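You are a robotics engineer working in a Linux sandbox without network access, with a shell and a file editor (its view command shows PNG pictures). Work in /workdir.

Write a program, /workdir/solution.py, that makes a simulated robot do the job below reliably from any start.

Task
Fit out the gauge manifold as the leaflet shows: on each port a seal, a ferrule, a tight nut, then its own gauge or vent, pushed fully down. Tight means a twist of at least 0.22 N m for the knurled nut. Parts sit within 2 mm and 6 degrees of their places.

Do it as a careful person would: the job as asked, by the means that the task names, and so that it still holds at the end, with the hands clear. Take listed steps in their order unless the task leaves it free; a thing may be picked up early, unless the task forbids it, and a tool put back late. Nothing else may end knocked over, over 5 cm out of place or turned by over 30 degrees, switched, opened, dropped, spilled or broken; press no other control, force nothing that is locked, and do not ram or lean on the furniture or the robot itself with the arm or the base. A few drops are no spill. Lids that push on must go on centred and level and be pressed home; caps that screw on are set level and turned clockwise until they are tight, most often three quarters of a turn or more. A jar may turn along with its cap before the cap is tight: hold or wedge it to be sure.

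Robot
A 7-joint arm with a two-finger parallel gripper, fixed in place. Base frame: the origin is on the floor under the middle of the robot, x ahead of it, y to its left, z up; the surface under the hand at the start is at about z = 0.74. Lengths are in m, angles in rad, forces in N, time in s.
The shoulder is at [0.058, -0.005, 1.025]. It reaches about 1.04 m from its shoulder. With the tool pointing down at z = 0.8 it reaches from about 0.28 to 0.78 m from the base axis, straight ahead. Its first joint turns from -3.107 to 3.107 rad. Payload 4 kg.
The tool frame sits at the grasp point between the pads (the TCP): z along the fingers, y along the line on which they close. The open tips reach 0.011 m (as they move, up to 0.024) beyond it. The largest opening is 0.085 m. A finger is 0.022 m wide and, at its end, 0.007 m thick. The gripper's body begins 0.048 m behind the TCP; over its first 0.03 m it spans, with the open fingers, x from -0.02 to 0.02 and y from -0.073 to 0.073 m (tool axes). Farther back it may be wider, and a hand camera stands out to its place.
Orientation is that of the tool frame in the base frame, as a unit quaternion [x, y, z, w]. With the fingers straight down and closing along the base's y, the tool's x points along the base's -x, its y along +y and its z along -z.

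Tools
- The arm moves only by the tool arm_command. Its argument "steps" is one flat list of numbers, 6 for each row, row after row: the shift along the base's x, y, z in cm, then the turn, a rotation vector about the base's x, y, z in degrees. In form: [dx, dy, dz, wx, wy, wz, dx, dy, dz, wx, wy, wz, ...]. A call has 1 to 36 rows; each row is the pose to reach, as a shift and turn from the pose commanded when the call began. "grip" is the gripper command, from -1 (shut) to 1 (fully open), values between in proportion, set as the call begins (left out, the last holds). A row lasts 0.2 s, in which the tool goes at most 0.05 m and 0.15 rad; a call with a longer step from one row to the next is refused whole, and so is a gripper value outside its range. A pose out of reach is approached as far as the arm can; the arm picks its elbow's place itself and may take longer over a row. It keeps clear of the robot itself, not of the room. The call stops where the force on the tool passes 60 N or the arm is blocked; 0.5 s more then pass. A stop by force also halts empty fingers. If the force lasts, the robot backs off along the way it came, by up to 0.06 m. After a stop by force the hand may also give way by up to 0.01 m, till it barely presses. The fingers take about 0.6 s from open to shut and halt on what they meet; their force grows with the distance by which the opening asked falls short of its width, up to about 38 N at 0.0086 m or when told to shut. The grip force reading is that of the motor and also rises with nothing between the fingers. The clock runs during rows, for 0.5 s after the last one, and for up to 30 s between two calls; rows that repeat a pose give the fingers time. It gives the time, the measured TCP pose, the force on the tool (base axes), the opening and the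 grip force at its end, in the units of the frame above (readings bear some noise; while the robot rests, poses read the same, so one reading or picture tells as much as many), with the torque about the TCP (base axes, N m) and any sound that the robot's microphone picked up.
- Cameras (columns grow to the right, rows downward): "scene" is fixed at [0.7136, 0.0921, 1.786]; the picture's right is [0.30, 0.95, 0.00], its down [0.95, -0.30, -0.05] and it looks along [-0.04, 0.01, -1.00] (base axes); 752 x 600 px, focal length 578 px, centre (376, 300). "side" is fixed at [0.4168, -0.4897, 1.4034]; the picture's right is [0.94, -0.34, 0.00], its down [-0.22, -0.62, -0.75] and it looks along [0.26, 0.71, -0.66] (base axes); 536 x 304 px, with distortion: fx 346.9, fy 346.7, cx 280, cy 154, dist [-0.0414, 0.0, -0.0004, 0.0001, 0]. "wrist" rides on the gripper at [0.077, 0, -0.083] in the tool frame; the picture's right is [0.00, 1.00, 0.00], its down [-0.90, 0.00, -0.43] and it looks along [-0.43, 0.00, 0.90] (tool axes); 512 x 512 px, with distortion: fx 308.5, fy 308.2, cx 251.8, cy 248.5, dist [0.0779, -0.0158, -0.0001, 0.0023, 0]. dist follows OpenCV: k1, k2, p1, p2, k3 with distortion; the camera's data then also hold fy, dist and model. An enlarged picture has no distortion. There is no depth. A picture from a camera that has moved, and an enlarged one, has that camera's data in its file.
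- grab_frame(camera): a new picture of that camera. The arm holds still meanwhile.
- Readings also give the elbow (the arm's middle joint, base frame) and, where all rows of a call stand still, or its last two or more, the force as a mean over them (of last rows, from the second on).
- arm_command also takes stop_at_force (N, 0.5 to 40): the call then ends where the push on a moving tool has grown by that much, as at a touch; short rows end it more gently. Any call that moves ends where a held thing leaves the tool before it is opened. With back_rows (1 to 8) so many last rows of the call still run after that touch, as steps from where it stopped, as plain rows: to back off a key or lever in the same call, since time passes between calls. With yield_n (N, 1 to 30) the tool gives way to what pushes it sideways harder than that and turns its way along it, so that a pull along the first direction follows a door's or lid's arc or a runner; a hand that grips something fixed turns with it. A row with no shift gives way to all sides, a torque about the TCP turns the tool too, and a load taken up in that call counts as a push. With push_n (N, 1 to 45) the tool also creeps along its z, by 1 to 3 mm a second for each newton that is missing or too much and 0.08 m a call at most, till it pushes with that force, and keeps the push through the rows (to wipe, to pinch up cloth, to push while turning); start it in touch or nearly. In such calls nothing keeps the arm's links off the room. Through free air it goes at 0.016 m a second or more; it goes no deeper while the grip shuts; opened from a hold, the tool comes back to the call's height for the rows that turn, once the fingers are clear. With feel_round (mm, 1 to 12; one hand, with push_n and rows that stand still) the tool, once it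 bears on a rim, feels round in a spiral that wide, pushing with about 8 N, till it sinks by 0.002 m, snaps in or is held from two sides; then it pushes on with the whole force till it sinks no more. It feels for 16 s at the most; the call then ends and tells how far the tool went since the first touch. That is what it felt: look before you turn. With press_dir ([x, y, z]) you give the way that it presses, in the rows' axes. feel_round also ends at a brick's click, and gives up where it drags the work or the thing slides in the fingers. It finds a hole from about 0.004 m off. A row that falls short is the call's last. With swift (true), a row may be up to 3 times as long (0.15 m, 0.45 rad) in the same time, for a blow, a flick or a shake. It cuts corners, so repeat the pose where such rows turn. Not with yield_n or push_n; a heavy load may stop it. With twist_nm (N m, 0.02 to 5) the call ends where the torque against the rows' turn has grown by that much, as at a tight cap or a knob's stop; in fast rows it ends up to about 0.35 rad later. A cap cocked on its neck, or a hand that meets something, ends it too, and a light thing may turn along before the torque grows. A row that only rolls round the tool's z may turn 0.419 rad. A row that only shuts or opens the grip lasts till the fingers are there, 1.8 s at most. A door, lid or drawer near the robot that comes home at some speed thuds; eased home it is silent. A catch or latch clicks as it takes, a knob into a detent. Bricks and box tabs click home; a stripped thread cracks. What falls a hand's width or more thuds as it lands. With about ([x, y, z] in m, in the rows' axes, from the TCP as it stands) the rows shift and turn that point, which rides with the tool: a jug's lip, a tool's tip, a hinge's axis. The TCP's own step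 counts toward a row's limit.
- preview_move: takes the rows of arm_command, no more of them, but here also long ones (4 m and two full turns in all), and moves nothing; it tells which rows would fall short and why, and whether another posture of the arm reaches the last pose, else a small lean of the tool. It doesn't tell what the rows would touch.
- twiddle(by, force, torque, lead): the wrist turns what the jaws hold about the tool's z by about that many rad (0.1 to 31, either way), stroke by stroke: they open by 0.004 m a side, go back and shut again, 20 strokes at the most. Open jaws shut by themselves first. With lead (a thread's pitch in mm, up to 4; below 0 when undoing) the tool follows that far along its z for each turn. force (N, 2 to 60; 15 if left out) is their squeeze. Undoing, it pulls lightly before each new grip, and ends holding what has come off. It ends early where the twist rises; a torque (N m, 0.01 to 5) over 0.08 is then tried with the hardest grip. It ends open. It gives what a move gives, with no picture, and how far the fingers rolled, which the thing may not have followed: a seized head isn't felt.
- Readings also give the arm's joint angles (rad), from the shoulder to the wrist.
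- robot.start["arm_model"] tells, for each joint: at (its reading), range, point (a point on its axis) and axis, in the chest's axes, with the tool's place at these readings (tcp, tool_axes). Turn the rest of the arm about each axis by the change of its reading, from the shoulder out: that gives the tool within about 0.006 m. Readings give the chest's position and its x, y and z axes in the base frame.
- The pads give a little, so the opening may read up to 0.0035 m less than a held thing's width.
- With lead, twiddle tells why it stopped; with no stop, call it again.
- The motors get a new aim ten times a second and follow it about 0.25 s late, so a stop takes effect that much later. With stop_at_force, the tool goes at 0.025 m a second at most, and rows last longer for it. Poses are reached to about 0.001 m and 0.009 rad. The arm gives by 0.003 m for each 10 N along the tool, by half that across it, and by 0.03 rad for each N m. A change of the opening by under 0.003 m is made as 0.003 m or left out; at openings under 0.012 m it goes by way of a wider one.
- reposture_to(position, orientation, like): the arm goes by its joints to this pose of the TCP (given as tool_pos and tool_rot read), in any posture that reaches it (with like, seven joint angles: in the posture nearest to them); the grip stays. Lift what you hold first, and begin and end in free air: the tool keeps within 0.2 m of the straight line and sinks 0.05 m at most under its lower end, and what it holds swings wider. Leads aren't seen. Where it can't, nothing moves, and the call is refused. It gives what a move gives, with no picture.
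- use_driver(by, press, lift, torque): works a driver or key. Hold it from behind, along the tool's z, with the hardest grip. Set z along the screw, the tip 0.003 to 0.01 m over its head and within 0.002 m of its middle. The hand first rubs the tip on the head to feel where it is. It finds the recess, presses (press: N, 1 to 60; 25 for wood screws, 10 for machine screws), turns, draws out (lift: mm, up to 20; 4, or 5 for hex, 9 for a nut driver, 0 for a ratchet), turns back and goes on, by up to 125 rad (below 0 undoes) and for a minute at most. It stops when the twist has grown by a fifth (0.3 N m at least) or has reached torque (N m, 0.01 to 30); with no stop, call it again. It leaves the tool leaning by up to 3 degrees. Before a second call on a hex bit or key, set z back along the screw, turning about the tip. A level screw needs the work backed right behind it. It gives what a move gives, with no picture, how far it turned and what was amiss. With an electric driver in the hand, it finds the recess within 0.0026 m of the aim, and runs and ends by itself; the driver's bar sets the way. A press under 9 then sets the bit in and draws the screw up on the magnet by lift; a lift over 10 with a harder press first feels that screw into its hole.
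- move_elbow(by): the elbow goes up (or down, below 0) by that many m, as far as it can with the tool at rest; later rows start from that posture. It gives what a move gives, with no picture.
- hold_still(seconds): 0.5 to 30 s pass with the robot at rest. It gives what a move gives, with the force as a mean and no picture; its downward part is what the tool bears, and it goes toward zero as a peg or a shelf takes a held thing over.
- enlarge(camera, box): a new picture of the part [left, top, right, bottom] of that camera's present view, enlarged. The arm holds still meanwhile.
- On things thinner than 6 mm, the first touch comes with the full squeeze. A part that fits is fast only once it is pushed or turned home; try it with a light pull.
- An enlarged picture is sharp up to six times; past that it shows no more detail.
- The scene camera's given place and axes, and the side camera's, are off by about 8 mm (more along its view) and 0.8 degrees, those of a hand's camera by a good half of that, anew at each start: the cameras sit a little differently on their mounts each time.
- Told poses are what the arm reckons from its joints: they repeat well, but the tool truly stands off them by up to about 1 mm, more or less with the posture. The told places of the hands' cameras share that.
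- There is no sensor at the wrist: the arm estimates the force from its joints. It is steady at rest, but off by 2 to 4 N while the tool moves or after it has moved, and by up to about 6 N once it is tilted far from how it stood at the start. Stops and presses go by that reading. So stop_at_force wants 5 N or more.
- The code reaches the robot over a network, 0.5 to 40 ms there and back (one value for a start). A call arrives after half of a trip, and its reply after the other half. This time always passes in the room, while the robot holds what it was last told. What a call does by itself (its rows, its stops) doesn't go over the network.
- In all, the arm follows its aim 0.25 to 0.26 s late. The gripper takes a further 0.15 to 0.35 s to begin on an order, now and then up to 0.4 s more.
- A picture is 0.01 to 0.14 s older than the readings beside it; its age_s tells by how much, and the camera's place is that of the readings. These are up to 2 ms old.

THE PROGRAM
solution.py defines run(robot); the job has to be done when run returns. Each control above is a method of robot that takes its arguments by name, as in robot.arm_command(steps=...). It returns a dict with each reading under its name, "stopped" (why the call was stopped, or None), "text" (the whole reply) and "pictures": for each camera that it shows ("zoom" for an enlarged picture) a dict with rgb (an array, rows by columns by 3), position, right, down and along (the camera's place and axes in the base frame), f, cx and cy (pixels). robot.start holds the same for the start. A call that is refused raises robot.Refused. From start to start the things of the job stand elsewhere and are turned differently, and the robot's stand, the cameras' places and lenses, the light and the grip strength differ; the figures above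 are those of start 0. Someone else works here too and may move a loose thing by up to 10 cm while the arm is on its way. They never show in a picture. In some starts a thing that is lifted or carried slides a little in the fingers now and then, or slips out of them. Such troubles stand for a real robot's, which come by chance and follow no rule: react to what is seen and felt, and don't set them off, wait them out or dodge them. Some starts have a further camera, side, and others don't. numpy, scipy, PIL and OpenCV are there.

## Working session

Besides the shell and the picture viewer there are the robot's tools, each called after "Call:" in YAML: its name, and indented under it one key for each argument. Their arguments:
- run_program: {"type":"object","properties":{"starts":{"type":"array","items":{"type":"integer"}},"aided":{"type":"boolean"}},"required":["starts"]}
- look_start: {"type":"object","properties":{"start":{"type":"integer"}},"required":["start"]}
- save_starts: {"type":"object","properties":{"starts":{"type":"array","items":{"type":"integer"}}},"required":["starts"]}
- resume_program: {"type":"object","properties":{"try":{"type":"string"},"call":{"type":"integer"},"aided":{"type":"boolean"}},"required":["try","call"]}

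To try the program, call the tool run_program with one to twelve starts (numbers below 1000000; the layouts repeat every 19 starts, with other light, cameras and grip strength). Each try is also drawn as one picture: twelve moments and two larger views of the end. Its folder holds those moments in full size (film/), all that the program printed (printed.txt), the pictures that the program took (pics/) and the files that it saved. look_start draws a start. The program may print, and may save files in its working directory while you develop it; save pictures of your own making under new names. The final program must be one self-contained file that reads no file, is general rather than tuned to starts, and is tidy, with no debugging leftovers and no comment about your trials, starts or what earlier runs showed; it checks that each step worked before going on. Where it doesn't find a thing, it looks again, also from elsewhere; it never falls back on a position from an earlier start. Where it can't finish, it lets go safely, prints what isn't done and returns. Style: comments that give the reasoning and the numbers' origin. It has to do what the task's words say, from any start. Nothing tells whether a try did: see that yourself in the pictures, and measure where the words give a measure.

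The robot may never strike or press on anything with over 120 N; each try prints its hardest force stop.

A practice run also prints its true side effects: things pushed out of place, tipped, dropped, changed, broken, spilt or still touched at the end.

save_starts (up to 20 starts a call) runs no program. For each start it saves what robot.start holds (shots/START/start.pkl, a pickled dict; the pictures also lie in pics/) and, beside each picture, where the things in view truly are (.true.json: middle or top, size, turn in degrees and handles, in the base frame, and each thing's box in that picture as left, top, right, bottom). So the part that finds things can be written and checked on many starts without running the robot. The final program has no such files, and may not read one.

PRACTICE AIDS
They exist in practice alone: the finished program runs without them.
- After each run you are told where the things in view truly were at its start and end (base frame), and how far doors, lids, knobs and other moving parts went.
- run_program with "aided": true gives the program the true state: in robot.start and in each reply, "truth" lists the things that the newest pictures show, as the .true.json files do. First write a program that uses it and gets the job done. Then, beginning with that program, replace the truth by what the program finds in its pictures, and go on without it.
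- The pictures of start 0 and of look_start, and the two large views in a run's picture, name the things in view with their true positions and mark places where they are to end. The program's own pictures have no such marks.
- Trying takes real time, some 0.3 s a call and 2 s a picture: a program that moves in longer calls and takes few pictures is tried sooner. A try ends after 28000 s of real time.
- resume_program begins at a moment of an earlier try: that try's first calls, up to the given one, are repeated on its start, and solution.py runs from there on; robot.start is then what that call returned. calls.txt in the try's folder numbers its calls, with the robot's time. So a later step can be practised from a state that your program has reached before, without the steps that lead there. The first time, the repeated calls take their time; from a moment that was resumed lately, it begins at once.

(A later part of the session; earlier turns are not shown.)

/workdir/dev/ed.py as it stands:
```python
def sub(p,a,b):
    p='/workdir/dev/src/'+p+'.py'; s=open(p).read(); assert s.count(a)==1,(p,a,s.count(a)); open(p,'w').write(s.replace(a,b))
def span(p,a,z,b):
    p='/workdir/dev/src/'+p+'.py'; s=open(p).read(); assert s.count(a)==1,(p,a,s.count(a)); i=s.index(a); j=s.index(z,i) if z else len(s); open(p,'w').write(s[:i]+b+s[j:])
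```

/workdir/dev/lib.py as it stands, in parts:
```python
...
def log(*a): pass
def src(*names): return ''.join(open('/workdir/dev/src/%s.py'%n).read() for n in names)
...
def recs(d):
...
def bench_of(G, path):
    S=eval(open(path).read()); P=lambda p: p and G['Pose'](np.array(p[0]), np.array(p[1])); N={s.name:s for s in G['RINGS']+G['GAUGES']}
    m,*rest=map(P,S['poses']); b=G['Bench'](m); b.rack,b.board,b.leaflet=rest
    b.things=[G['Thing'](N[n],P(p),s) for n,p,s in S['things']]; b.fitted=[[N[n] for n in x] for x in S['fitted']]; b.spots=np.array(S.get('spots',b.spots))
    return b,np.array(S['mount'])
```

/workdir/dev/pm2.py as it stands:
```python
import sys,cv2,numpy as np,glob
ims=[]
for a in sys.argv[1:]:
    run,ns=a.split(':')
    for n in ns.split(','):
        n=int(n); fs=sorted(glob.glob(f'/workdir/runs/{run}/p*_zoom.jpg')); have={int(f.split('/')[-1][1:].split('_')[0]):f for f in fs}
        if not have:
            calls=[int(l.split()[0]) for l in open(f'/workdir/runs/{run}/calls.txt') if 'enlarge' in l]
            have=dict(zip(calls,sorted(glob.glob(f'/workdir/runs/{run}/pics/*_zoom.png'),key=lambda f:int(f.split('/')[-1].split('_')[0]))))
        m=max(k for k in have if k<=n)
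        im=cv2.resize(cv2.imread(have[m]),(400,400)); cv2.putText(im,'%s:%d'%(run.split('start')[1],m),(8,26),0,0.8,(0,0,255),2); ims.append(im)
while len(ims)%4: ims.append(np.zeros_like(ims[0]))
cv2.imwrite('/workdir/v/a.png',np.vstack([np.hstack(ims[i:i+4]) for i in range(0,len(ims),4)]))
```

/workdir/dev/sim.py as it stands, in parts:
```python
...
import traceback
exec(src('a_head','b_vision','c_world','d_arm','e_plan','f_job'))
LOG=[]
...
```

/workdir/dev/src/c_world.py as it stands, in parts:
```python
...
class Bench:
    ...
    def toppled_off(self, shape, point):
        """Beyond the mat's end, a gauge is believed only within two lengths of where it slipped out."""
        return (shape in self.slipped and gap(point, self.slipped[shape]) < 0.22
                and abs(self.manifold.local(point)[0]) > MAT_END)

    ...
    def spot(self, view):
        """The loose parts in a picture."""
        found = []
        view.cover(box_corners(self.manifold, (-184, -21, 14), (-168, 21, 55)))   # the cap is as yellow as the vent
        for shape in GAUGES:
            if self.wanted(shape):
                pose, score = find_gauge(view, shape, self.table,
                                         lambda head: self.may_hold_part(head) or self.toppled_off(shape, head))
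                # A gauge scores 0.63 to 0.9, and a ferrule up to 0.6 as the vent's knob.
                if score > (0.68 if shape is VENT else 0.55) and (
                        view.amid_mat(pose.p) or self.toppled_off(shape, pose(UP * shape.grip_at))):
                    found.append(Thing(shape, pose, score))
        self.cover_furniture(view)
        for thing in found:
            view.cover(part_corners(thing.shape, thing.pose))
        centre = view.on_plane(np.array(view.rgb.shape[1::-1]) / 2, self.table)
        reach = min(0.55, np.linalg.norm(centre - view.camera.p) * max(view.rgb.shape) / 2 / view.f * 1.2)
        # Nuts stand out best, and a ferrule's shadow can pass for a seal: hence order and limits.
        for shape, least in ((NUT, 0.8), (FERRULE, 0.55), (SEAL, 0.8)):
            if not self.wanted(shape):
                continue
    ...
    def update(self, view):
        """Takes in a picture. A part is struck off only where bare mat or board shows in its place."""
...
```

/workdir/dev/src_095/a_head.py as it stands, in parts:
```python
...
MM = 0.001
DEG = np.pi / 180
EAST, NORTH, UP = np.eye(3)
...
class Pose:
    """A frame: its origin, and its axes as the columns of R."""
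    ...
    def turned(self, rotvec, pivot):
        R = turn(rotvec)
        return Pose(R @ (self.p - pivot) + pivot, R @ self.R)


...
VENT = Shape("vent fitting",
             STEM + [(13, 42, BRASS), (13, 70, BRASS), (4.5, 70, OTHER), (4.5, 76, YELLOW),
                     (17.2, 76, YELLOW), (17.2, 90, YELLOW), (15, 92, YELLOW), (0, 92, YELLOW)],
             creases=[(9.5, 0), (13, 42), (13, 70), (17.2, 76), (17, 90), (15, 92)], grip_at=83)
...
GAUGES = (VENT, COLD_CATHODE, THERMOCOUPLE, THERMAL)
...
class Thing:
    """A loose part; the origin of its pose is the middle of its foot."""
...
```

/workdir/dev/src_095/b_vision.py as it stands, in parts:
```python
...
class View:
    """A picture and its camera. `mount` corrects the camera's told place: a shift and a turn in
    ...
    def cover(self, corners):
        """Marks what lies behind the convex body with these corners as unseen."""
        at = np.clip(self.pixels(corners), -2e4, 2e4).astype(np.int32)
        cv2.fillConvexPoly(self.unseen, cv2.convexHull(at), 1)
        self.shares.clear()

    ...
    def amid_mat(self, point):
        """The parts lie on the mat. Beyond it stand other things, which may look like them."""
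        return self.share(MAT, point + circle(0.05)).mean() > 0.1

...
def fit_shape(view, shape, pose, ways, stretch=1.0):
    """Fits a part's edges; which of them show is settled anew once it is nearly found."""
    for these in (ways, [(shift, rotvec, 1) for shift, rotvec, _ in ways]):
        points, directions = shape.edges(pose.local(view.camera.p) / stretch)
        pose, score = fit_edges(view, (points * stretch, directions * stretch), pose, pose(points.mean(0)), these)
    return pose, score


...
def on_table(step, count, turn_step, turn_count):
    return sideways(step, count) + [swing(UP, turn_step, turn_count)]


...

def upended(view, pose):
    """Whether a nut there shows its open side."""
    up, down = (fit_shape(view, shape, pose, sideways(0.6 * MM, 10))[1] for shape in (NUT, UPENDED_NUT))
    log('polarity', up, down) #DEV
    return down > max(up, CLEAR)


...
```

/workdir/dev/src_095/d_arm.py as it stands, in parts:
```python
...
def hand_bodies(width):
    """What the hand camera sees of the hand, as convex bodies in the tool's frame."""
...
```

Call:
run_program:
  starts: [249,250,251,252,253,254,255,256]
  aided: true

```text
start 249: the program ran to its end; ended at 282 s after 144 calls; force stops 0; side effects: none; picture: runs/096_start249/film.png
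truly, at the start (base frame, m): rubber seal middle [0.702, -0.128, 0.757], turned -98.0 degrees; brass ferrule middle [0.422, 0.264, 0.745], turned 147.0 degrees; thermal gauge middle [0.691, 0.646, 0.794], turned 3.0 degrees; rubber seal middle [0.711, -0.069, 0.757], turned -98.0 degrees; brass ferrule middle [0.572, -0.065, 0.745], turned 161.0 degrees; thermocouple gauge middle [0.518, 0.265, 0.793], turned 33.0 degrees; rubber seal middle [0.643, -0.12, 0.757], turned -98.0 degrees; brass ferrule middle [0.468, 0.203, 0.745], turned 25.0 degrees; cold cathode gauge middle [0.809, 0.632, 0.795], turned 105.0 degrees; rubber seal middle [0.651, -0.06, 0.757], turned -98.0 degrees; brass ferrule middle [0.553, 0.412, 0.745], turned 172.0 degrees; vent fitting middle [0.542, 0.216, 0.754], turned 111.0 degrees; knurled nut middle [0.58, 0.026, 0.749], turned 101.0 degrees; knurled nut middle [0.726, 0.014, 0.749], turned 23.0 degrees; knurled nut middle [0.495, 0.12, 0.749], turned 173.0 degrees; knurled nut middle [0.542, -0.195, 0.749], turned 93.0 degrees
truly, at the end (base frame, m): rubber seal middle [0.702, -0.128, 0.757], turned -98.0 degrees; brass ferrule middle [0.422, 0.264, 0.745], turned 147.0 degrees; thermal gauge middle [0.635, 0.33, 0.85], turned 17.0 degrees; rubber seal middle [0.711, -0.069, 0.757], turned -98.0 degrees; brass ferrule middle [0.572, -0.065, 0.745], turned 161.0 degrees; thermocouple gauge middle [0.518, 0.265, 0.793], turned 33.0 degrees; rubber seal middle [0.643, -0.12, 0.757], turned -98.0 degrees; brass ferrule middle [0.468, 0.203, 0.745], turned 25.0 degrees; cold cathode gauge middle [0.635, 0.17, 0.851], turned 121.0 degrees; rubber seal middle [0.651, -0.06, 0.757], turned -98.0 degrees; brass ferrule middle [0.553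, 0.412, 0.745], turned 172.0 degrees; vent fitting middle [0.542, 0.216, 0.754], turned 111.0 degrees; knurled nut middle [0.58, 0.026, 0.749], turned 101.0 degrees; knurled nut middle [0.726, 0.014, 0.749], turned 23.0 degrees; knurled nut middle [0.495, 0.12, 0.749], turned 173.0 degrees; knurled nut middle [0.542, -0.195, 0.749], turned 93.0 degrees
Port 4, thermal gauge: not in its place
Port 2, cold cathode gauge: not in its place
calls 144 wall 262

start 250: the program ran to its end; ended at 263 s after 129 calls; force stops 0; side effects: none; picture: runs/096_start250/film.png
truly, at the start (base frame, m): rubber seal middle [0.357, -0.569, 0.757], turned -114.0 degrees; brass ferrule middle [0.44, -0.596, 0.745], turned -49.0 degrees; thermal gauge middle [0.844, -0.1, 0.794], turned 40.0 degrees; rubber seal middle [0.381, -0.514, 0.757], turned -114.0 degrees; brass ferrule middle [0.663, -0.26, 0.745], turned -14.0 degrees; thermocouple gauge middle [0.506, -0.257, 0.793], turned -128.0 degrees; rubber seal middle [0.302, -0.544, 0.757], turned -114.0 degrees; brass ferrule middle [0.503, -0.17, 0.745], turned 84.0 degrees; cold cathode gauge middle [0.614, -0.118, 0.795], turned -138.0 degrees; rubber seal middle [0.326, -0.489, 0.757], turned -114.0 degrees; brass ferrule middle [0.677, 0.014, 0.745], turned 135.0 degrees; vent fitting middle [0.6, -0.395, 0.786], turned -26.0 degrees; knurled nut middle [0.475, -0.321, 0.749], turned 120.0 degrees; knurled nut middle [0.403, -0.253, 0.749], turned -31.0 degrees; knurled nut middle [0.344, -0.369, 0.749], turned 110.0 degrees; knurled nut middle [0.256, -0.398, 0.749], turned -4.0 degrees
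truly, at the end (base frame, m): rubber seal middle [0.357, -0.569, 0.757], turned -114.0 degrees; brass ferrule middle [0.44, -0.596, 0.745], turned -49.0 degrees; thermal gauge middle [0.612, -0.287, 0.85], turned 114.0 degrees; rubber seal middle [0.381, -0.514, 0.757], turned -114.0 degrees; brass ferrule middle [0.663, -0.26, 0.745], turned -14.0 degrees; thermocouple gauge middle [0.506, -0.257, 0.793], turned -128.0 degrees; rubber seal middle [0.302, -0.544, 0.757], turned -114.0 degrees; brass ferrule middle [0.503, -0.17, 0.745], turned 84.0 degrees; cold cathode gauge middle [0.499, -0.4, 0.851], turned 55.0 degrees; rubber seal middle [0.326, -0.489, 0.757], turned -114.0 degrees; brass ferrule middle [0.677, 0.014, 0.745], turned 135.0 degrees; vent fitting middle [0.6, -0.395, 0.786], turned -26.0 degrees; knurled nut middle [0.475, -0.321, 0.749], turned 120.0 degrees; knurled nut middle [0.403, -0.253, 0.749], turned -31.0 degrees; knurled nut middle [0.344, -0.369, 0.749], turned 110.0 degrees; knurled nut middle [0.256, -0.398, 0.749], turned -4.0 degrees
calls 129 wall 265

start 251: the program ran to its end; ended at 244 s after 123 calls; force stops 0; side effects: hs green lead b was pushed out of place; picture: runs/096_start251/film.png
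truly, at the start (base frame, m): rubber seal middle [0.579, -0.179, 0.757], turned -79.0 degrees; brass ferrule middle [0.411, 0.183, 0.745], turned 1.0 degrees; thermal gauge middle [0.39, 0.252, 0.794], turned -89.0 degrees; rubber seal middle [0.568, -0.12, 0.757], turned -79.0 degrees; brass ferrule middle [0.688, 0.05, 0.745], turned -10.0 degrees; thermocouple gauge middle [0.471, 0.528, 0.793], turned 74.0 degrees; rubber seal middle [0.52, -0.19, 0.757], turned -79.0 degrees; brass ferrule middle [0.354, 0.002, 0.745], turned -81.0 degrees; cold cathode gauge middle [0.56, 0.429, 0.795], turned 167.0 degrees; rubber seal middle [0.509, -0.131, 0.757], turned -79.0 degrees; brass ferrule middle [0.436, 0.056, 0.745], turned -11.0 degrees; vent fitting middle [0.491, 0.051, 0.786], turned -114.0 degrees; knurled nut middle [0.424, -0.111, 0.749], turned -78.0 degrees; knurled nut middle [0.682, -0.07, 0.749], turned -85.0 degrees; knurled nut middle [0.489, 0.174, 0.749], turned 139.0 degrees; knurled nut middle [0.479, -0.036, 0.749], turned -76.0 degrees
truly, at the end (base frame, m): rubber seal middle [0.579, -0.179, 0.757], turned -79.0 degrees; brass ferrule middle [0.411, 0.183, 0.745], turned 1.0 degrees; thermal gauge middle [0.39, 0.252, 0.794], turned -89.0 degrees; rubber seal middle [0.568, -0.12, 0.757], turned -79.0 degrees; brass ferrule middle [0.688, 0.05, 0.745], turned -10.0 degrees; thermocouple gauge middle [0.585, 0.15, 0.849], turned 66.0 degrees; rubber seal middle [0.52, -0.19, 0.757], turned -79.0 degrees; brass ferrule middle [0.354, 0.002, 0.745], turned -81.0 degrees; cold cathode gauge middle [0.585, 0.07, 0.851], turned -156.0 degrees; rubber seal middle [0.509, -0.131, 0.757], turned -79.0 degrees; brass ferrule middle [0.436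, 0.056, 0.745], turned -11.0 degrees; vent fitting middle [0.491, 0.051, 0.786], turned -114.0 degrees; knurled nut middle [0.424, -0.111, 0.749], turned -78.0 degrees; knurled nut middle [0.682, -0.07, 0.749], turned -85.0 degrees; knurled nut middle [0.489, 0.174, 0.749], turned 139.0 degrees; knurled nut middle [0.479, -0.036, 0.749], turned -76.0 degrees
calls 123 wall 243

start 252: the program ran to its end; ended at 235 s after 121 calls; force stops 0; side effects: none; picture: runs/096_start252/film.png
truly, at the start (base frame, m): rubber seal middle [0.684, -0.02, 0.757], turned -67.0 degrees; brass ferrule middle [0.518, 0.404, 0.745], turned -134.0 degrees; thermal gauge middle [0.5, 0.313, 0.794], turned -74.0 degrees; rubber seal middle [0.661, 0.035, 0.757], turned -67.0 degrees; brass ferrule middle [0.674, 0.223, 0.745], turned -33.0 degrees; thermocouple gauge middle [0.731, 0.253, 0.793], turned -19.0 degrees; rubber seal middle [0.629, -0.044, 0.757], turned -67.0 degrees; brass ferrule middle [0.61, 0.686, 0.745], turned 123.0 degrees; cold cathode gauge middle [0.484, 0.513, 0.795], turned -116.0 degrees; rubber seal middle [0.605, 0.011, 0.757], turned -67.0 degrees; brass ferrule middle [0.755, 0.587, 0.745], turned -171.0 degrees; vent fitting middle [0.421, 0.324, 0.786], turned 111.0 degrees; knurled nut middle [0.686, 0.116, 0.749], turned -146.0 degrees; knurled nut middle [0.517, -0.073, 0.749], turned 29.0 degrees; knurled nut middle [0.477, 0.194, 0.749], turned -145.0 degrees; knurled nut middle [0.692, -0.133, 0.749], turned 149.0 degrees
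truly, at the end (base frame, m): rubber seal middle [0.684, -0.02, 0.757], turned -67.0 degrees; brass ferrule middle [0.518, 0.404, 0.745], turned -134.0 degrees; thermal gauge middle [0.5, 0.313, 0.794], turned -74.0 degrees; rubber seal middle [0.661, 0.035, 0.757], turned -67.0 degrees; brass ferrule middle [0.674, 0.223, 0.745], turned -33.0 degrees; thermocouple gauge middle [0.731, 0.253, 0.793], turned -19.0 degrees; rubber seal middle [0.629, -0.044, 0.757], turned -67.0 degrees; brass ferrule middle [0.61, 0.686, 0.745], turned 123.0 degrees; cold cathode gauge middle [0.556, 0.796, 0.765], turned 93.0 degrees; rubber seal middle [0.605, 0.011, 0.757], turned -67.0 degrees; brass ferrule middle [0.755, 0.587, 0.745], turned -171.0 degrees; vent fitting middle [0.635, 0.14, 0.842], turned 173.0 degrees; knurled nut middle [0.686, 0.116, 0.749], turned -146.0 degrees; knurled nut middle [0.517, -0.073, 0.749], turned 29.0 degrees; knurled nut middle [0.477, 0.194, 0.749], turned -145.0 degrees; knurled nut middle [0.692, -0.133, 0.749], turned 149.0 degrees
Port 2, cold cathode gauge: stopped in row 6: the held thing left the tool; the commanded pose is now the measured one
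Port 2, cold cathode gauge: there is no room to take the cold cathode gauge
Port 2, cold cathode gauge: there is no room to take the cold cathode gauge
Port 2, cold cathode gauge: there is no room to take the cold cathode gauge
Not done on port 2 from the end cap: cold cathode gauge
calls 121 wall 257

start 253: the program ran to its end; ended at 224 s after 137 calls; force stops 0; side effects: none; picture: runs/096_start253/film.png
truly, at the start (base frame, m): rubber seal middle [0.689, -0.144, 0.757], turned -88.0 degrees; brass ferrule middle [0.441, 0.326, 0.745], turned -93.0 degrees; thermal gauge middle [0.497, 0.139, 0.794], turned -160.0 degrees; rubber seal middle [0.687, -0.084, 0.757], turned -88.0 degrees; brass ferrule middle [0.529, 0.355, 0.745], turned 4.0 degrees; thermocouple gauge middle [0.457, 0.38, 0.793], turned 127.0 degrees; rubber seal middle [0.629, -0.146, 0.757], turned -88.0 degrees; brass ferrule middle [0.583, 0.217, 0.745], turned 151.0 degrees; cold cathode gauge middle [0.832, 0.526, 0.795], turned 167.0 degrees; rubber seal middle [0.627, -0.086, 0.757], turned -88.0 degrees; brass ferrule middle [0.724, 0.374, 0.745], turned 67.0 degrees; vent fitting middle [0.479, 0.223, 0.786], turned -152.0 degrees; knurled nut middle [0.725, 0.162, 0.749], turned -108.0 degrees; knurled nut middle [0.526, -0.117, 0.749], turned 66.0 degrees; knurled nut middle [0.581, 0.033, 0.749], turned -144.0 degrees; knurled nut middle [0.673, -0.013, 0.749], turned 13.0 degrees
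truly, at the end (base frame, m): rubber seal middle [0.689, -0.144, 0.757], turned -88.0 degrees; brass ferrule middle [0.441, 0.326, 0.745], turned -93.0 degrees; thermal gauge middle [0.497, 0.139, 0.794], turned -160.0 degrees; rubber seal middle [0.687, -0.084, 0.757], turned -88.0 degrees; brass ferrule middle [0.529, 0.355, 0.745], turned 4.0 degrees; thermocouple gauge middle [0.635, 0.25, 0.849], turned 69.0 degrees; rubber seal middle [0.629, -0.146, 0.757], turned -88.0 degrees; brass ferrule middle [0.583, 0.217, 0.745], turned 151.0 degrees; cold cathode gauge middle [0.633, 0.691, 0.765], turned 142.0 degrees; rubber seal middle [0.627, -0.086, 0.757], turned -88.0 degrees; brass ferrule middle [0.724, 0.374, 0.745], turned 67.0 degrees; vent fitting middle [0.479, 0.223, 0.786], turned -152.0 degrees; knurled nut middle [0.725, 0.162, 0.749], turned -108.0 degrees; knurled nut middle [0.526, -0.117, 0.749], turned 66.0 degrees; knurled nut middle [0.581, 0.033, 0.749], turned -144.0 degrees; knurled nut middle [0.673, -0.013, 0.749], turned 13.0 degrees
Not done on port 2 from the end cap: cold cathode gauge
calls 137 wall 238

start 254: the program ran to its end; ended at 193 s after 102 calls; force stops 0; side effects: none; picture: runs/096_start254/film.png
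truly, at the start (base frame, m): rubber seal middle [0.65, -0.107, 0.757], turned -114.0 degrees; brass ferrule middle [0.715, 0.207, 0.745], turned 180.0 degrees; thermal gauge middle [0.686, 0.384, 0.794], turned 75.0 degrees; rubber seal middle [0.675, -0.052, 0.757], turned -114.0 degrees; brass ferrule middle [0.518, 0.18, 0.745], turned 27.0 degrees; thermocouple gauge middle [0.787, 0.623, 0.793], turned -18.0 degrees; rubber seal middle [0.595, -0.082, 0.757], turned -114.0 degrees; brass ferrule middle [0.512, 0.375, 0.745], turned 62.0 degrees; cold cathode gauge middle [0.533, 0.541, 0.795], turned -112.0 degrees; rubber seal middle [0.62, -0.028, 0.757], turned -114.0 degrees; brass ferrule middle [0.449, 0.408, 0.745], turned 38.0 degrees; vent fitting middle [0.603, 0.693, 0.786], turned -112.0 degrees; knurled nut middle [0.463, 0.29, 0.749], turned 151.0 degrees; knurled nut middle [0.506, -0.116, 0.749], turned 151.0 degrees; knurled nut middle [0.56, 0.24, 0.749], turned 19.0 degrees; knurled nut middle [0.474, 0.094, 0.749], turned -164.0 degrees
truly, at the end (base frame, m): rubber seal middle [0.65, -0.107, 0.757], turned -114.0 degrees; brass ferrule middle [0.715, 0.207, 0.745], turned 180.0 degrees; thermal gauge middle [0.686, 0.384, 0.794], turned 75.0 degrees; rubber seal middle [0.675, -0.052, 0.757], turned -114.0 degrees; brass ferrule middle [0.518, 0.18, 0.745], turned 27.0 degrees; thermocouple gauge middle [0.518, 0.715, 0.756], turned -137.0 degrees; rubber seal middle [0.595, -0.082, 0.757], turned -114.0 degrees; brass ferrule middle [0.512, 0.375, 0.745], turned 62.0 degrees; cold cathode gauge middle [0.533, 0.541, 0.795], turned -112.0 degrees; rubber seal middle [0.62, -0.028, 0.757], turned -114.0 degrees; brass ferrule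 middle [0.449, 0.408, 0.745], turned 38.0 degrees; vent fitting middle [0.635, 0.14, 0.842], turned -105.0 degrees; knurled nut middle [0.463, 0.29, 0.749], turned 151.0 degrees; knurled nut middle [0.506, -0.116, 0.749], turned 151.0 degrees; knurled nut middle [0.56, 0.24, 0.749], turned 19.0 degrees; knurled nut middle [0.474, 0.094, 0.749], turned -164.0 degrees
Port 3, thermocouple gauge: there is no room to take the thermocouple gauge
Port 3, thermocouple gauge: there is no room to take the thermocouple gauge
Port 3, thermocouple gauge: there is no room to take the thermocouple gauge
Not done on port 3 from the end cap: thermocouple gauge
calls 102 wall 204

start 255: the program ran to its end; ended at 263 s after 136 calls; force stops 0; side effects: none; picture: runs/096_start255/film.png
truly, at the start (base frame, m): rubber seal middle [0.303, -0.507, 0.757], turned -164.0 degrees; brass ferrule middle [0.618, -0.319, 0.745], turned 78.0 degrees; thermal gauge middle [0.44, -0.12, 0.794], turned -170.0 degrees; rubber seal middle [0.361, -0.491, 0.757], turned -164.0 degrees; brass ferrule middle [0.603, 0.015, 0.745], turned 28.0 degrees; thermocouple gauge middle [0.726, -0.164, 0.793], turned -10.0 degrees; rubber seal middle [0.287, -0.45, 0.757], turned -164.0 degrees; brass ferrule middle [0.695, -0.282, 0.745], turned -15.0 degrees; cold cathode gauge middle [0.701, 0.109, 0.795], turned 66.0 degrees; rubber seal middle [0.345, -0.433, 0.757], turned -164.0 degrees; brass ferrule middle [0.863, 0.033, 0.745], turned 115.0 degrees; vent fitting middle [0.645, 0.05, 0.786], turned -56.0 degrees; knurled nut middle [0.515, -0.049, 0.749], turned -58.0 degrees; knurled nut middle [0.516, -0.438, 0.749], turned 34.0 degrees; knurled nut middle [0.248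, -0.284, 0.749], turned 166.0 degrees; knurled nut middle [0.512, -0.237, 0.749], turned -92.0 degrees
truly, at the end (base frame, m): rubber seal middle [0.303, -0.507, 0.757], turned -164.0 degrees; brass ferrule middle [0.618, -0.319, 0.745], turned 78.0 degrees; thermal gauge middle [0.44, -0.12, 0.794], turned -170.0 degrees; rubber seal middle [0.361, -0.491, 0.757], turned -164.0 degrees; brass ferrule middle [0.603, 0.015, 0.745], turned 28.0 degrees; thermocouple gauge middle [0.726, -0.164, 0.793], turned -10.0 degrees; rubber seal middle [0.287, -0.45, 0.757], turned -164.0 degrees; brass ferrule middle [0.695, -0.282, 0.745], turned -15.0 degrees; cold cathode gauge middle [0.534, -0.294, 0.851], turned 47.0 degrees; rubber seal middle [0.345, -0.433, 0.757], turned -164.0 degrees; brass ferrule middle [0.859, 0.044, 0.745], turned 118.0 degrees; vent fitting middle [0.477, -0.35, 0.842], turned 94.0 degrees; knurled nut middle [0.515, -0.049, 0.749], turned -58.0 degrees; knurled nut middle [0.516, -0.438, 0.749], turned 34.0 degrees; knurled nut middle [0.248, -0.284, 0.749], turned 166.0 degrees; knurled nut middle [0.512, -0.237, 0.749], turned -92.0 degrees
calls 136 wall 262

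start 256: the program ran to its end; ended at 270 s after 130 calls; force stops 0; side effects: none; picture: runs/096_start256/film.png
truly, at the start (base frame, m): rubber seal middle [0.732, -0.23, 0.757], turned -77.0 degrees; brass ferrule middle [0.6, 0.011, 0.745], turned -89.0 degrees; thermal gauge middle [0.693, 0.35, 0.794], turned -173.0 degrees; rubber seal middle [0.719, -0.171, 0.757], turned -77.0 degrees; brass ferrule middle [0.754, 0.297, 0.745], turned 123.0 degrees; thermocouple gauge middle [0.493, 0.288, 0.793], turned -170.0 degrees; rubber seal middle [0.674, -0.243, 0.757], turned -77.0 degrees; brass ferrule middle [0.768, 0.156, 0.745], turned -41.0 degrees; cold cathode gauge middle [0.869, 0.441, 0.795], turned -90.0 degrees; rubber seal middle [0.66, -0.185, 0.757], turned -77.0 degrees; brass ferrule middle [0.631, 0.287, 0.745], turned -85.0 degrees; vent fitting middle [0.599, 0.372, 0.786], turned 10.0 degrees; knurled nut middle [0.546, 0.016, 0.749], turned 11.0 degrees; knurled nut middle [0.507, -0.142, 0.749], turned 40.0 degrees; knurled nut middle [0.562, -0.058, 0.749], turned 20.0 degrees; knurled nut middle [0.755, -0.064, 0.749], turned -35.0 degrees
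truly, at the end (base frame, m): rubber seal middle [0.732, -0.23, 0.757], turned -77.0 degrees; brass ferrule middle [0.6, 0.011, 0.745], turned -89.0 degrees; thermal gauge middle [0.693, 0.35, 0.794], turned -173.0 degrees; rubber seal middle [0.719, -0.171, 0.757], turned -77.0 degrees; brass ferrule middle [0.754, 0.297, 0.745], turned 123.0 degrees; thermocouple gauge middle [0.493, 0.288, 0.793], turned -170.0 degrees; rubber seal middle [0.674, -0.243, 0.757], turned -77.0 degrees; brass ferrule middle [0.768, 0.156, 0.745], turned -41.0 degrees; cold cathode gauge middle [0.685, 0.07, 0.851], turned -79.0 degrees; rubber seal middle [0.66, -0.185, 0.757], turned -77.0 degrees; brass ferrule middle [0.631, 0.287, 0.745], turned -85.0 degrees; vent fitting middle [0.685, -0.011, 0.842], turned 0.0 degrees; knurled nut middle [0.546, 0.016, 0.749], turned 11.0 degrees; knurled nut middle [0.507, -0.142, 0.749], turned 40.0 degrees; knurled nut middle [0.562, -0.058, 0.749], turned 20.0 degrees; knurled nut middle [0.755, -0.064, 0.749], turned -35.0 degrees
calls 130 wall 270
```

```bash
cd /workdir && cp dev/solution_095.py solution.py; for s in 249 250 251 252 253 254 255 256; do echo "== $s"; grep -h "TEST DROP\|LIES\|TROUBLE\|set aside\|confirm\|\] plan\|inspect" runs/096_start$s/log.txt | cut -c1-150 | awk '!(/plan/ && last ~ /plan/){print} {last=$0}'; done
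```

```text
== 249
[39] plan thermal gauge [0.6918 0.6456 0.7946] tilt 40 higher 0 room 49.94 40.63 cost 1.596
[49] TEST DROP thermal gauge [0.42   0.0115 0.    ] 0.8463
[57] LIES [0.3813 0.1211 0.0194] 0.7467 90
[59] inspect thermal gauge None
[67] plan thermal gauge [0.5138 0.5933 0.7606] tilt 65 higher 0 room 32.47 51 cost 2.741
[84] inspect thermal gauge [ 0.4    -0.45   -0.5625]
[87] plan cold cathode gauge [0.8091 0.6323 0.7956] tilt 65 higher 0 room 18.86 55.88 cost 3.519
[100] TEST DROP cold cathode gauge [0.42   0.0933 0.    ] 0.7943
[108] LIES [0.3868 0.2481 0.0244] 0.682 91
[110] inspect cold cathode gauge None
[119] confirm cold cathode gauge [0.4083 0.6041 0.7956] True [(array([0.3991, 0.6189, 0.7406]), 0.63)]
[123] plan cold cathode gauge [0.3885 0.5994 0.7656] tilt 65 higher 0 room inf 50.73 cost 2.748
[140] inspect cold cathode gauge [-0.1    -0.275  -0.8125]
== 250
[35] plan thermal gauge [ 0.8441 -0.1019  0.7948] tilt 20 higher 0 room 40.3 42.15 cost 0.5321
[45] TEST DROP thermal gauge [ 0.42   -0.0326  0.    ] 0.7934
[53] LIES [ 0.4749 -0.0296  0.0192] 0.826 90
[55] set aside thermal gauge [ 0.8863 -0.0576  0.7608] [ 0.2089 -0.534   0.7608] True
[55] plan thermal gauge [ 0.8863 -0.0576  0.7608] tilt -105 higher 4.5 room 52.87 32.35 cost 3.682
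[87] inspect thermal gauge [ 0.45  -0.025 -0.125]
[90] plan cold cathode gauge [ 0.6137 -0.1186  0.7958] tilt 10 higher 0 room 55.2 40.92 cost 0.3082
[100] TEST DROP cold cathode gauge [0.42   0.0709 0.    ] 0.7146
[108] LIES [0.4287 0.1422 0.0242] 0.6707 90
[108] plan cold cathode gauge [0.7295 0.0304 0.7658] tilt 40 higher 0 room 15.59 51 cost 2.112
[125] inspect cold cathode gauge [ 0.25   -0.025  -0.6875]
== 251
[33] plan thermocouple gauge [0.4715 0.5296 0.7928] tilt 0 higher 0 room 49.77 50.5 cost 0.03752
[43] TEST DROP thermocouple gauge [0.42   0.1134 0.    ] 0.6715
[51] LIES [0.4204 0.1119 0.0527] 0.6727 0
[51] plan thermocouple gauge [0.4722 0.5321 0.7928] tilt 0 higher 0 room 51.41 51 cost 0.06244
[68] inspect thermocouple gauge [0.175 0.225 0.625]
[71] plan cold cathode gauge [0.5599 0.4291 0.7953] tilt 20 higher 0 room 15.54 87.67 cost 0.6628
[79] HOOK TROUBLE stopped in row 5: the held thing left the tool; the commanded pose is now the measured one
[84] plan cold cathode gauge [0.6072 0.617  0.7653] tilt 40 higher 0 room 124.2 37.2 cost 2.249
[88] set aside cold cathode gauge [0.5924 0.597  0.7653] [0.4422 0.2976 0.7653] True
[88] plan cold cathode gauge [0.5924 0.597  0.7653] tilt 90 higher 0 room inf 27.26 cost 2.229
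[119] inspect cold cathode gauge [ 0.075 -0.15  -1.   ]
== 252
[37] plan cold cathode gauge [0.484  0.5122 0.7956] tilt 30 higher 0 room 84.81 44.49 cost 1.141
[47] TEST DROP cold cathode gauge [0.42  0.095 0.   ] 0.8327
[55] LIES [0.4755 0.108  0.0244] 0.8717 83
[55] plan cold cathode gauge [0.5179 0.7701 0.7656] tilt 50 higher 0 room 10.27 46.77 cost 2.857
[59] set aside cold cathode gauge [0.5274 0.7351 0.7656] [0.4886 0.004  0.7656] True
[59] plan cold cathode gauge [0.5274 0.7351 0.7656] tilt 120 higher 0 room 48.27 65.9 cost 2.6
[67] TROUBLE stopped in row 6: the held thing left the tool; the commanded pose is now the measured one
[72] TROUBLE there is no room to take the cold cathode gauge
[76] TROUBLE there is no room to take the cold cathode gauge
[80] TROUBLE there is no room to take the cold cathode gauge
[82] plan vent fitting [0.4201 0.3241 0.7866] tilt 30 higher 0 room 43.94 46.83 cost 1.39
[92] TEST DROP vent fitting [0.42   0.0789 0.    ] 0.842
[100] LIES [0.4216 0.0789 0.0454] 0.8433 0
[100] plan vent fitting [0.5548 0.6818 0.7866] tilt 30 higher 0 room 47.6 51 cost 1.065
[117] inspect vent fitting [ 0.55  -0.05  -0.375]
== 253
[33] plan cold cathode gauge [0.8328 0.5259 0.7953] tilt 50 higher 0 room 43.27 36.63 cost 2.246
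[44] TEST DROP cold cathode gauge [0.42   0.0505 0.    ] 0.8197
[52] LIES [0.4814 0.0025 0.0247] 0.8977 90
[54] plan cold cathode gauge [0.6544 0.7194 0.7653] tilt -50 higher 0 room 30.59 45.59 cost 2.673
[108] TEST DROP thermocouple gauge [0.42   0.0784 0.    ] 0.8021
[116] LIES [0.4214 0.0805 0.0527] 0.802 0
[116] plan thermocouple gauge [0.5551 0.631  0.7928] tilt 20 higher 0 room 35.24 51 cost 0.5582
[133] inspect thermocouple gauge [-0.025   0.475   0.3125]
== 254
[33] plan vent fitting [0.6027 0.6936 0.7866] tilt 40 higher 0 room 41.31 25.49 cost 1.445
[43] TEST DROP vent fitting [0.42   0.0528 0.    ] 0.8565
[51] LIES [0.4236 0.0522 0.0454] 0.8596 0
[51] plan vent fitting [0.5822 0.6831 0.7866] tilt 30 higher 0 room 49.52 51 cost 1.054
[68] inspect vent fitting [-0.35   -0.15    0.1875]
[71] plan thermocouple gauge [0.7866 0.6225 0.7931] tilt 50 higher 0 room 57.98 32.04 cost 2.503
[81] TEST DROP thermocouple gauge [0.42   0.0652 0.    ] 0.8489
[89] LIES [0.4557 0.1161 0.0154] 0.8491 90
[91] TROUBLE there is no room to take the thermocouple gauge
[95] TROUBLE there is no room to take the thermocouple gauge
[99] TROUBLE there is no room to take the thermocouple gauge
== 255
[41] plan cold cathode gauge [0.701  0.1093 0.7953] tilt 0 higher 0 room 34.62 81.63 cost 0.05965
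[51] TEST DROP cold cathode gauge [0.42   0.1666 0.    ] 0.6981
[59] LIES [0.4202 0.1679 0.0547] 0.6975 0
[59] plan cold cathode gauge [0.7415 0.1511 0.7953] tilt 0 higher 0 room 79.44 51 cost 0.06467
[76] inspect cold cathode gauge [ 0.275  -0.35   -0.4375]
[79] plan vent fitting [0.6451 0.0494 0.7863] tilt 20 higher 0 room 48.15 37 cost 0.7994
[89] TEST DROP vent fitting [0.42   0.0027 0.    ] 0.7982
[97] LIES [ 0.4219 -0.0301  0.0177] 0.8221 92
[97] plan vent fitting [ 0.9169 -0.0127  0.7536] tilt -50 higher 0 room 7.588 37.18 cost 3.105
[101] set aside vent fitting [0.8825 0.0107 0.7536] [ 0.3068 -0.3522  0.7488] True
[101] plan vent fitting [0.8825 0.0107 0.7536] tilt 120 higher 4.5 room 1.986 39.19 cost 5.122
[132] inspect vent fitting [-0.125  -0.175   0.0625]
== 256
[35] plan cold cathode gauge [0.8687 0.4409 0.7955] tilt 40 higher 0 room 30.58 30.73 cost 1.537
[46] TEST DROP cold cathode gauge [ 0.42   -0.0123  0.    ] 0.8291
[54] LIES [ 0.4776 -0.061   0.0245] 0.9035 90
[56] set aside cold cathode gauge [0.7473 0.5885 0.7655] [0.5142 0.0979 0.7655] True
[56] plan cold cathode gauge [0.7473 0.5885 0.7655] tilt 135 higher 4.5 room 14.94 50.45 cost 3.572
[88] inspect cold cathode gauge [ 0.15   0.325 -0.875]
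[91] plan vent fitting [0.5979 0.3717 0.7865] tilt 20 higher 0 room 52.17 27.29 cost 0.6901
[101] TEST DROP vent fitting [0.42   0.0077 0.    ] 0.8139
[109] LIES [0.4196 0.008  0.0455] 0.8134 0
[109] plan vent fitting [0.6765 0.5299 0.7865] tilt 20 higher 0 room 26.97 12.72 cost 0.5687
[126] inspect vent fitting [-0.25  -0.35  -0.125]
```

```bash
cd /workdir && awk '{n=substr($1,2,length($1)-2)+0; if(n>=50&&n<=72) print}' runs/096_start253/log.txt | grep -v travel | sed 's/ferrule([^)]*)//g; s/nut([^)]*)//g; s/seal([^)]*)//g' | cut -c1-190; echo;  awk '{n=substr($1,2,length($1)-2)+0; if(n>=84&&n<=96) print}' runs/096_start254/log.txt | grep -v travel | sed 's/ferrule([^)]*)//g; s/nut([^)]*)//g; s/seal([^)]*)//g'| cut -c1-190; python3 dev/pm2.py 096_start253:51,54,56,58 096_start254:88,91,93,95 096_start251:82,84,86,88,90,92,97,101
```

```text
[51] things  vent fi(0.480 0.223 0.91) thermal(0.497 0.139 0.82)        thermoc(0.457 0.380 0.80)    cold ca_LYING(0.634 0.692 0.94) 
[52] LIES [0.4814 0.0025 0.0247] 0.8977 90
[52] ===== cold cathode gauge 1
[54] things  vent fi(0.480 0.223 0.91) thermal(0.497 0.139 0.82)        thermoc(0.457 0.380 0.80)    cold ca_LYING(0.654 0.719 0.89) 
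[54] plan cold cathode gauge [0.6544 0.7194 0.7653] tilt -50 higher 0 room 30.59 45.59 cost 2.673
[56] things  vent fi(0.480 0.223 0.91) thermal(0.497 0.139 0.82)        thermoc(0.457 0.380 0.80)     cold ca_LYING(0.634 0.690 0.91)
[58] things  vent fi(0.480 0.223 0.91) thermal(0.497 0.139 0.82)        thermoc(0.457 0.380 0.80)     cold ca_LYING(0.654 0.720 0.90)
[58] plan cold cathode gauge [0.6543 0.7196 0.7653] tilt -50 higher 0 room 29.43 45.59 cost 2.66
[60] things  vent fi(0.480 0.223 0.91) thermal(0.497 0.139 0.82)        thermoc(0.457 0.380 0.80)     cold ca_LYING(0.634 0.691 0.89)
[62] things  vent fi(0.480 0.223 0.91) thermal(0.497 0.139 0.82)        thermoc(0.457 0.380 0.80)    cold ca_LYING(0.655 0.719 0.89) 
[62] plan cold cathode gauge [0.6546 0.7189 0.7653] tilt -50 higher 0 room 30.05 45.59 cost 2.683
[64] things  vent fi(0.480 0.223 0.91) thermal(0.497 0.139 0.82)        thermoc(0.457 0.380 0.80)     cold ca_LYING(0.633 0.692 0.90)
[66] things  vent fi(0.480 0.223 0.91) thermal(0.497 0.139 0.82)        thermoc(0.457 0.380 0.80)     cold ca_LYING(0.656 0.718 0.89)
[66] plan cold cathode gauge [0.6555 0.7185 0.7653] tilt -50 higher 0 room 30.44 45.59 cost 2.689
[68] things  vent fi(0.480 0.223 0.91) thermal(0.497 0.139 0.82)        thermoc(0.457 0.380 0.80)     cold ca_LYING(0.633 0.692 0.90)
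[70] things  vent fi(0.480 0.223 0.91) thermal(0.497 0.139 0.82)        thermoc(0.457 0.380 0.80)     cold ca_LYING(0.655 0.719 0.88)
[70] plan cold cathode gauge [0.6553 0.7193 0.7653] tilt -50 higher 0 room 29.98 45.59 cost 2.682
[72] things  vent fi(0.480 0.223 0.91) thermal(0.497 0.139 0.82)        thermoc(0.457 0.380 0.80)     cold ca_LYING(0.634 0.691 0.91)

[88] things    thermal(0.685 0.383 0.81)       cold ca(0.533 0.540 0.85)   thermoc_LYING(0.518 0.715 0.82) 
[89] LIES [0.4557 0.1161 0.0154] 0.8491 90
[89] ===== thermocouple gauge 2
[91] things    thermal(0.685 0.383 0.81)       cold ca(0.533 0.540 0.85)    thermoc_LYING(0.518 0.714 0.85)
[91] TROUBLE there is no room to take the thermocouple gauge
[93] things    thermal(0.685 0.383 0.81)       cold ca(0.533 0.540 0.85)    thermoc_LYING(0.518 0.714 0.86)
[95] things    thermal(0.685 0.383 0.81)       cold ca(0.533 0.540 0.85)    thermoc_LYING(0.518 0.714 0.86)
[95] TROUBLE there is no room to take the thermocouple gauge
```

View /workdir/v/a.png

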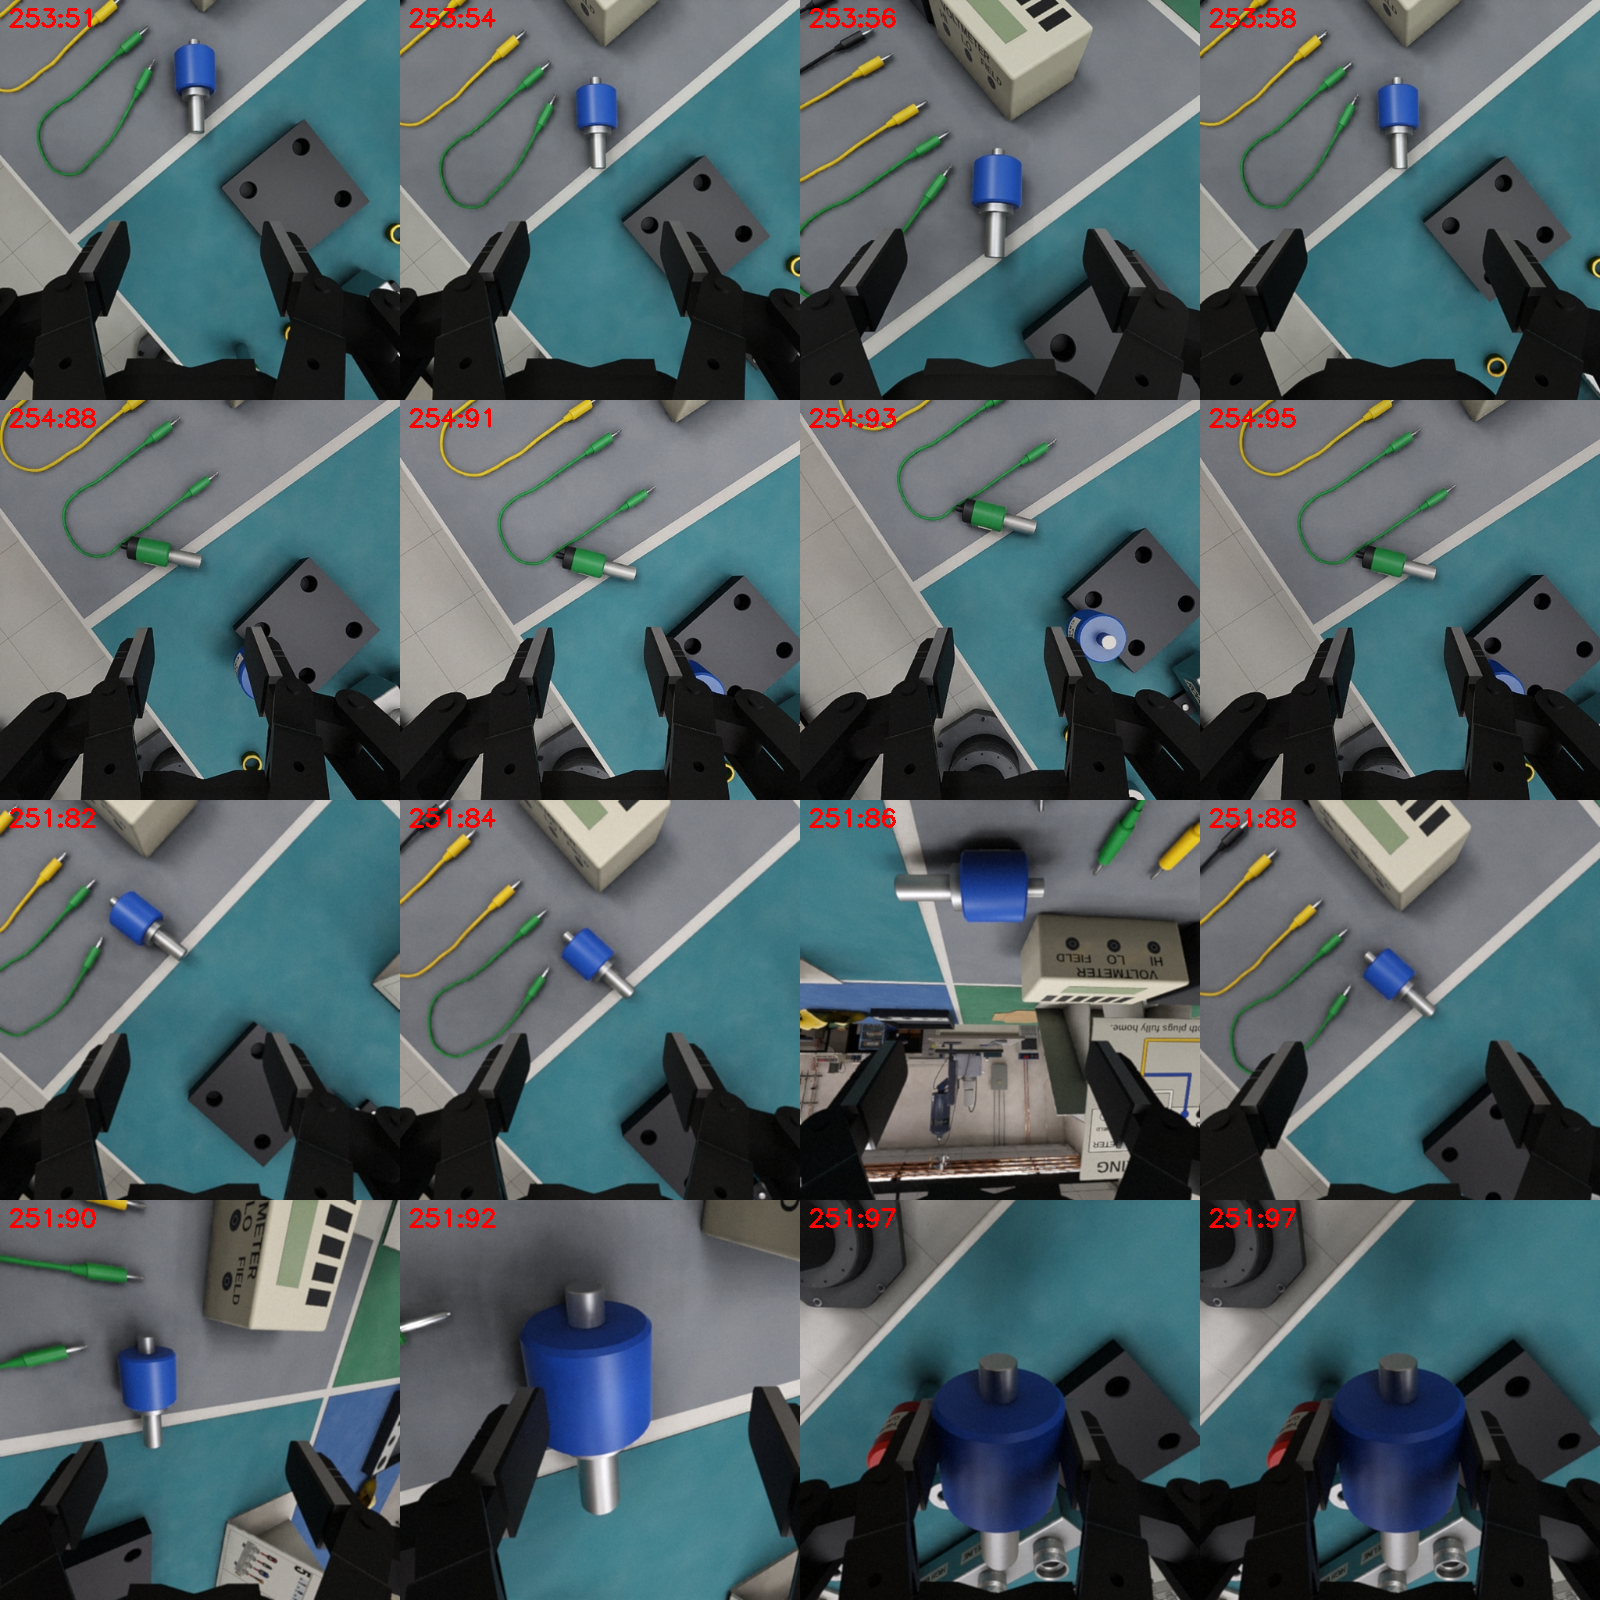

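```bash
cd /workdir && python3 - <<'E'
import sys; sys.path.insert(0,'dev')
from ed import *
sub('b_vision','''def upended(view, pose):
''','''def right_way_round(view, shape, pose):
    """Off the mat a steel stem is as grey as what it lies on, so its edges tell which way it points."""
    fits = [fit_shape(view, shape, pose.turned(UP * half, pose(UP * shape.grip_at)), on_table(2 * MM, 8, 4 * DEG, 2))
            for half in (0, np.pi)]
    log('way round', [(p(UP * shape.height / 2), round(float(s), 2)) for p, s in fits]) #DEV
    return max(fits, key=lambda fit: fit[1])[0]


def upended(view, pose):
''')
sub('c_world','''                if score > (0.68 if shape is VENT else 0.55) and (
                        view.amid_mat(pose.p) or self.toppled_off(shape, pose(UP * shape.grip_at))):
                    found.append(Thing(shape, pose, score))
''','''                if score < (0.68 if shape is VENT else 0.55):
                    continue
                if self.toppled_off(shape, pose(UP * shape.grip_at)):
                    found.append(Thing(shape, right_way_round(view, shape, pose), score))
                elif view.amid_mat(pose.p):
                    found.append(Thing(shape, pose, score))
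''')
E
cat > dev/t51.py <<'E'
import sys; sys.path.insert(0,'/workdir/dev')
from lib import *
import lib
G={'log':lambda *a:print('     ',*a) if a[0]=='way round' else None}; exec(src('a_head','b_vision','c_world','d_arm','e_plan','f_job'),G); globals().update({k:v for k,v in G.items() if k!='log'})
for s,lo,hi in ((250,50,60),(251,80,92),(252,52,80),(253,50,62),(254,86,96),(255,94,104),(256,52,60)):
    run='096_start%d'%s; R=recs(run); st=sorted(glob.glob(f'runs/{run}/state_*'))[0]
    b,mount=bench_of(G,st); print(run)
    for n in range(lo,hi):
        name,kw,o=R[n]
        if name!='enlarge' or kw['box'][2]-kw['box'][0]<500: continue
        v=View(o['pictures']['zoom'],mount); P=Pose(np.array(o['tool_pos']),Rotation.from_quat(o['tool_rot']).as_matrix())
        for body in hand_bodies(o['width']+0.002): v.cover(P(body))
        T={t['name']:t for t in o['truth'] if t['tilt']>45 and ('gauge' in t['name'] or 'vent' in t['name'])}
        b.fitted=[[] for _ in range(4)]
        b.slipped={sh:np.array(T[sh.name]['centre']) for sh in GAUGES if sh.name in T}
        for t in b.spot(v):
            if t.shape.name in T: print('  ',n,t.shape.name,round(float(t.score),2),((t.middle-T[t.shape.name]['centre'])*1000).round())
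E
python3 dev/t51.py; python3 - <<'E'
import glob,collections
d=collections.defaultdict(list)
for f in glob.glob('/workdir/runs/*/state_*.txt'):
    r=f.split('/')[3]
    if int(r[:3])>=84: d[int(r.split('start')[1])%19].append(r)
print({k:sorted(set(v))[-1] for k,v in sorted(d.items())})
E
```

```text
096_start250
{0: '094_start247', 1: '094_start248', 2: '096_start249', 3: '096_start250', 4: '096_start251', 5: '096_start252', 6: '096_start253', 7: '096_start254', 8: '096_start255', 9: '096_start256', 10: '093_start238', 11: '093_start239', 12: '093_start240', 13: '094_start241', 14: '094_start242', 15: '094_start243', 16: '094_start244', 17: '094_start245', 18: '094_start246'}Traceback (most recent call last):
  File "/workdir/dev/t51.py", line 11, in <module>
    v=View(o['pictures']['zoom'],mount); P=Pose(np.array(o['tool_pos']),Rotation.from_quat(o['tool_rot']).as_matrix())
                                                         ~^^^^^^^^^^^^
KeyError: 'tool_pos'
```

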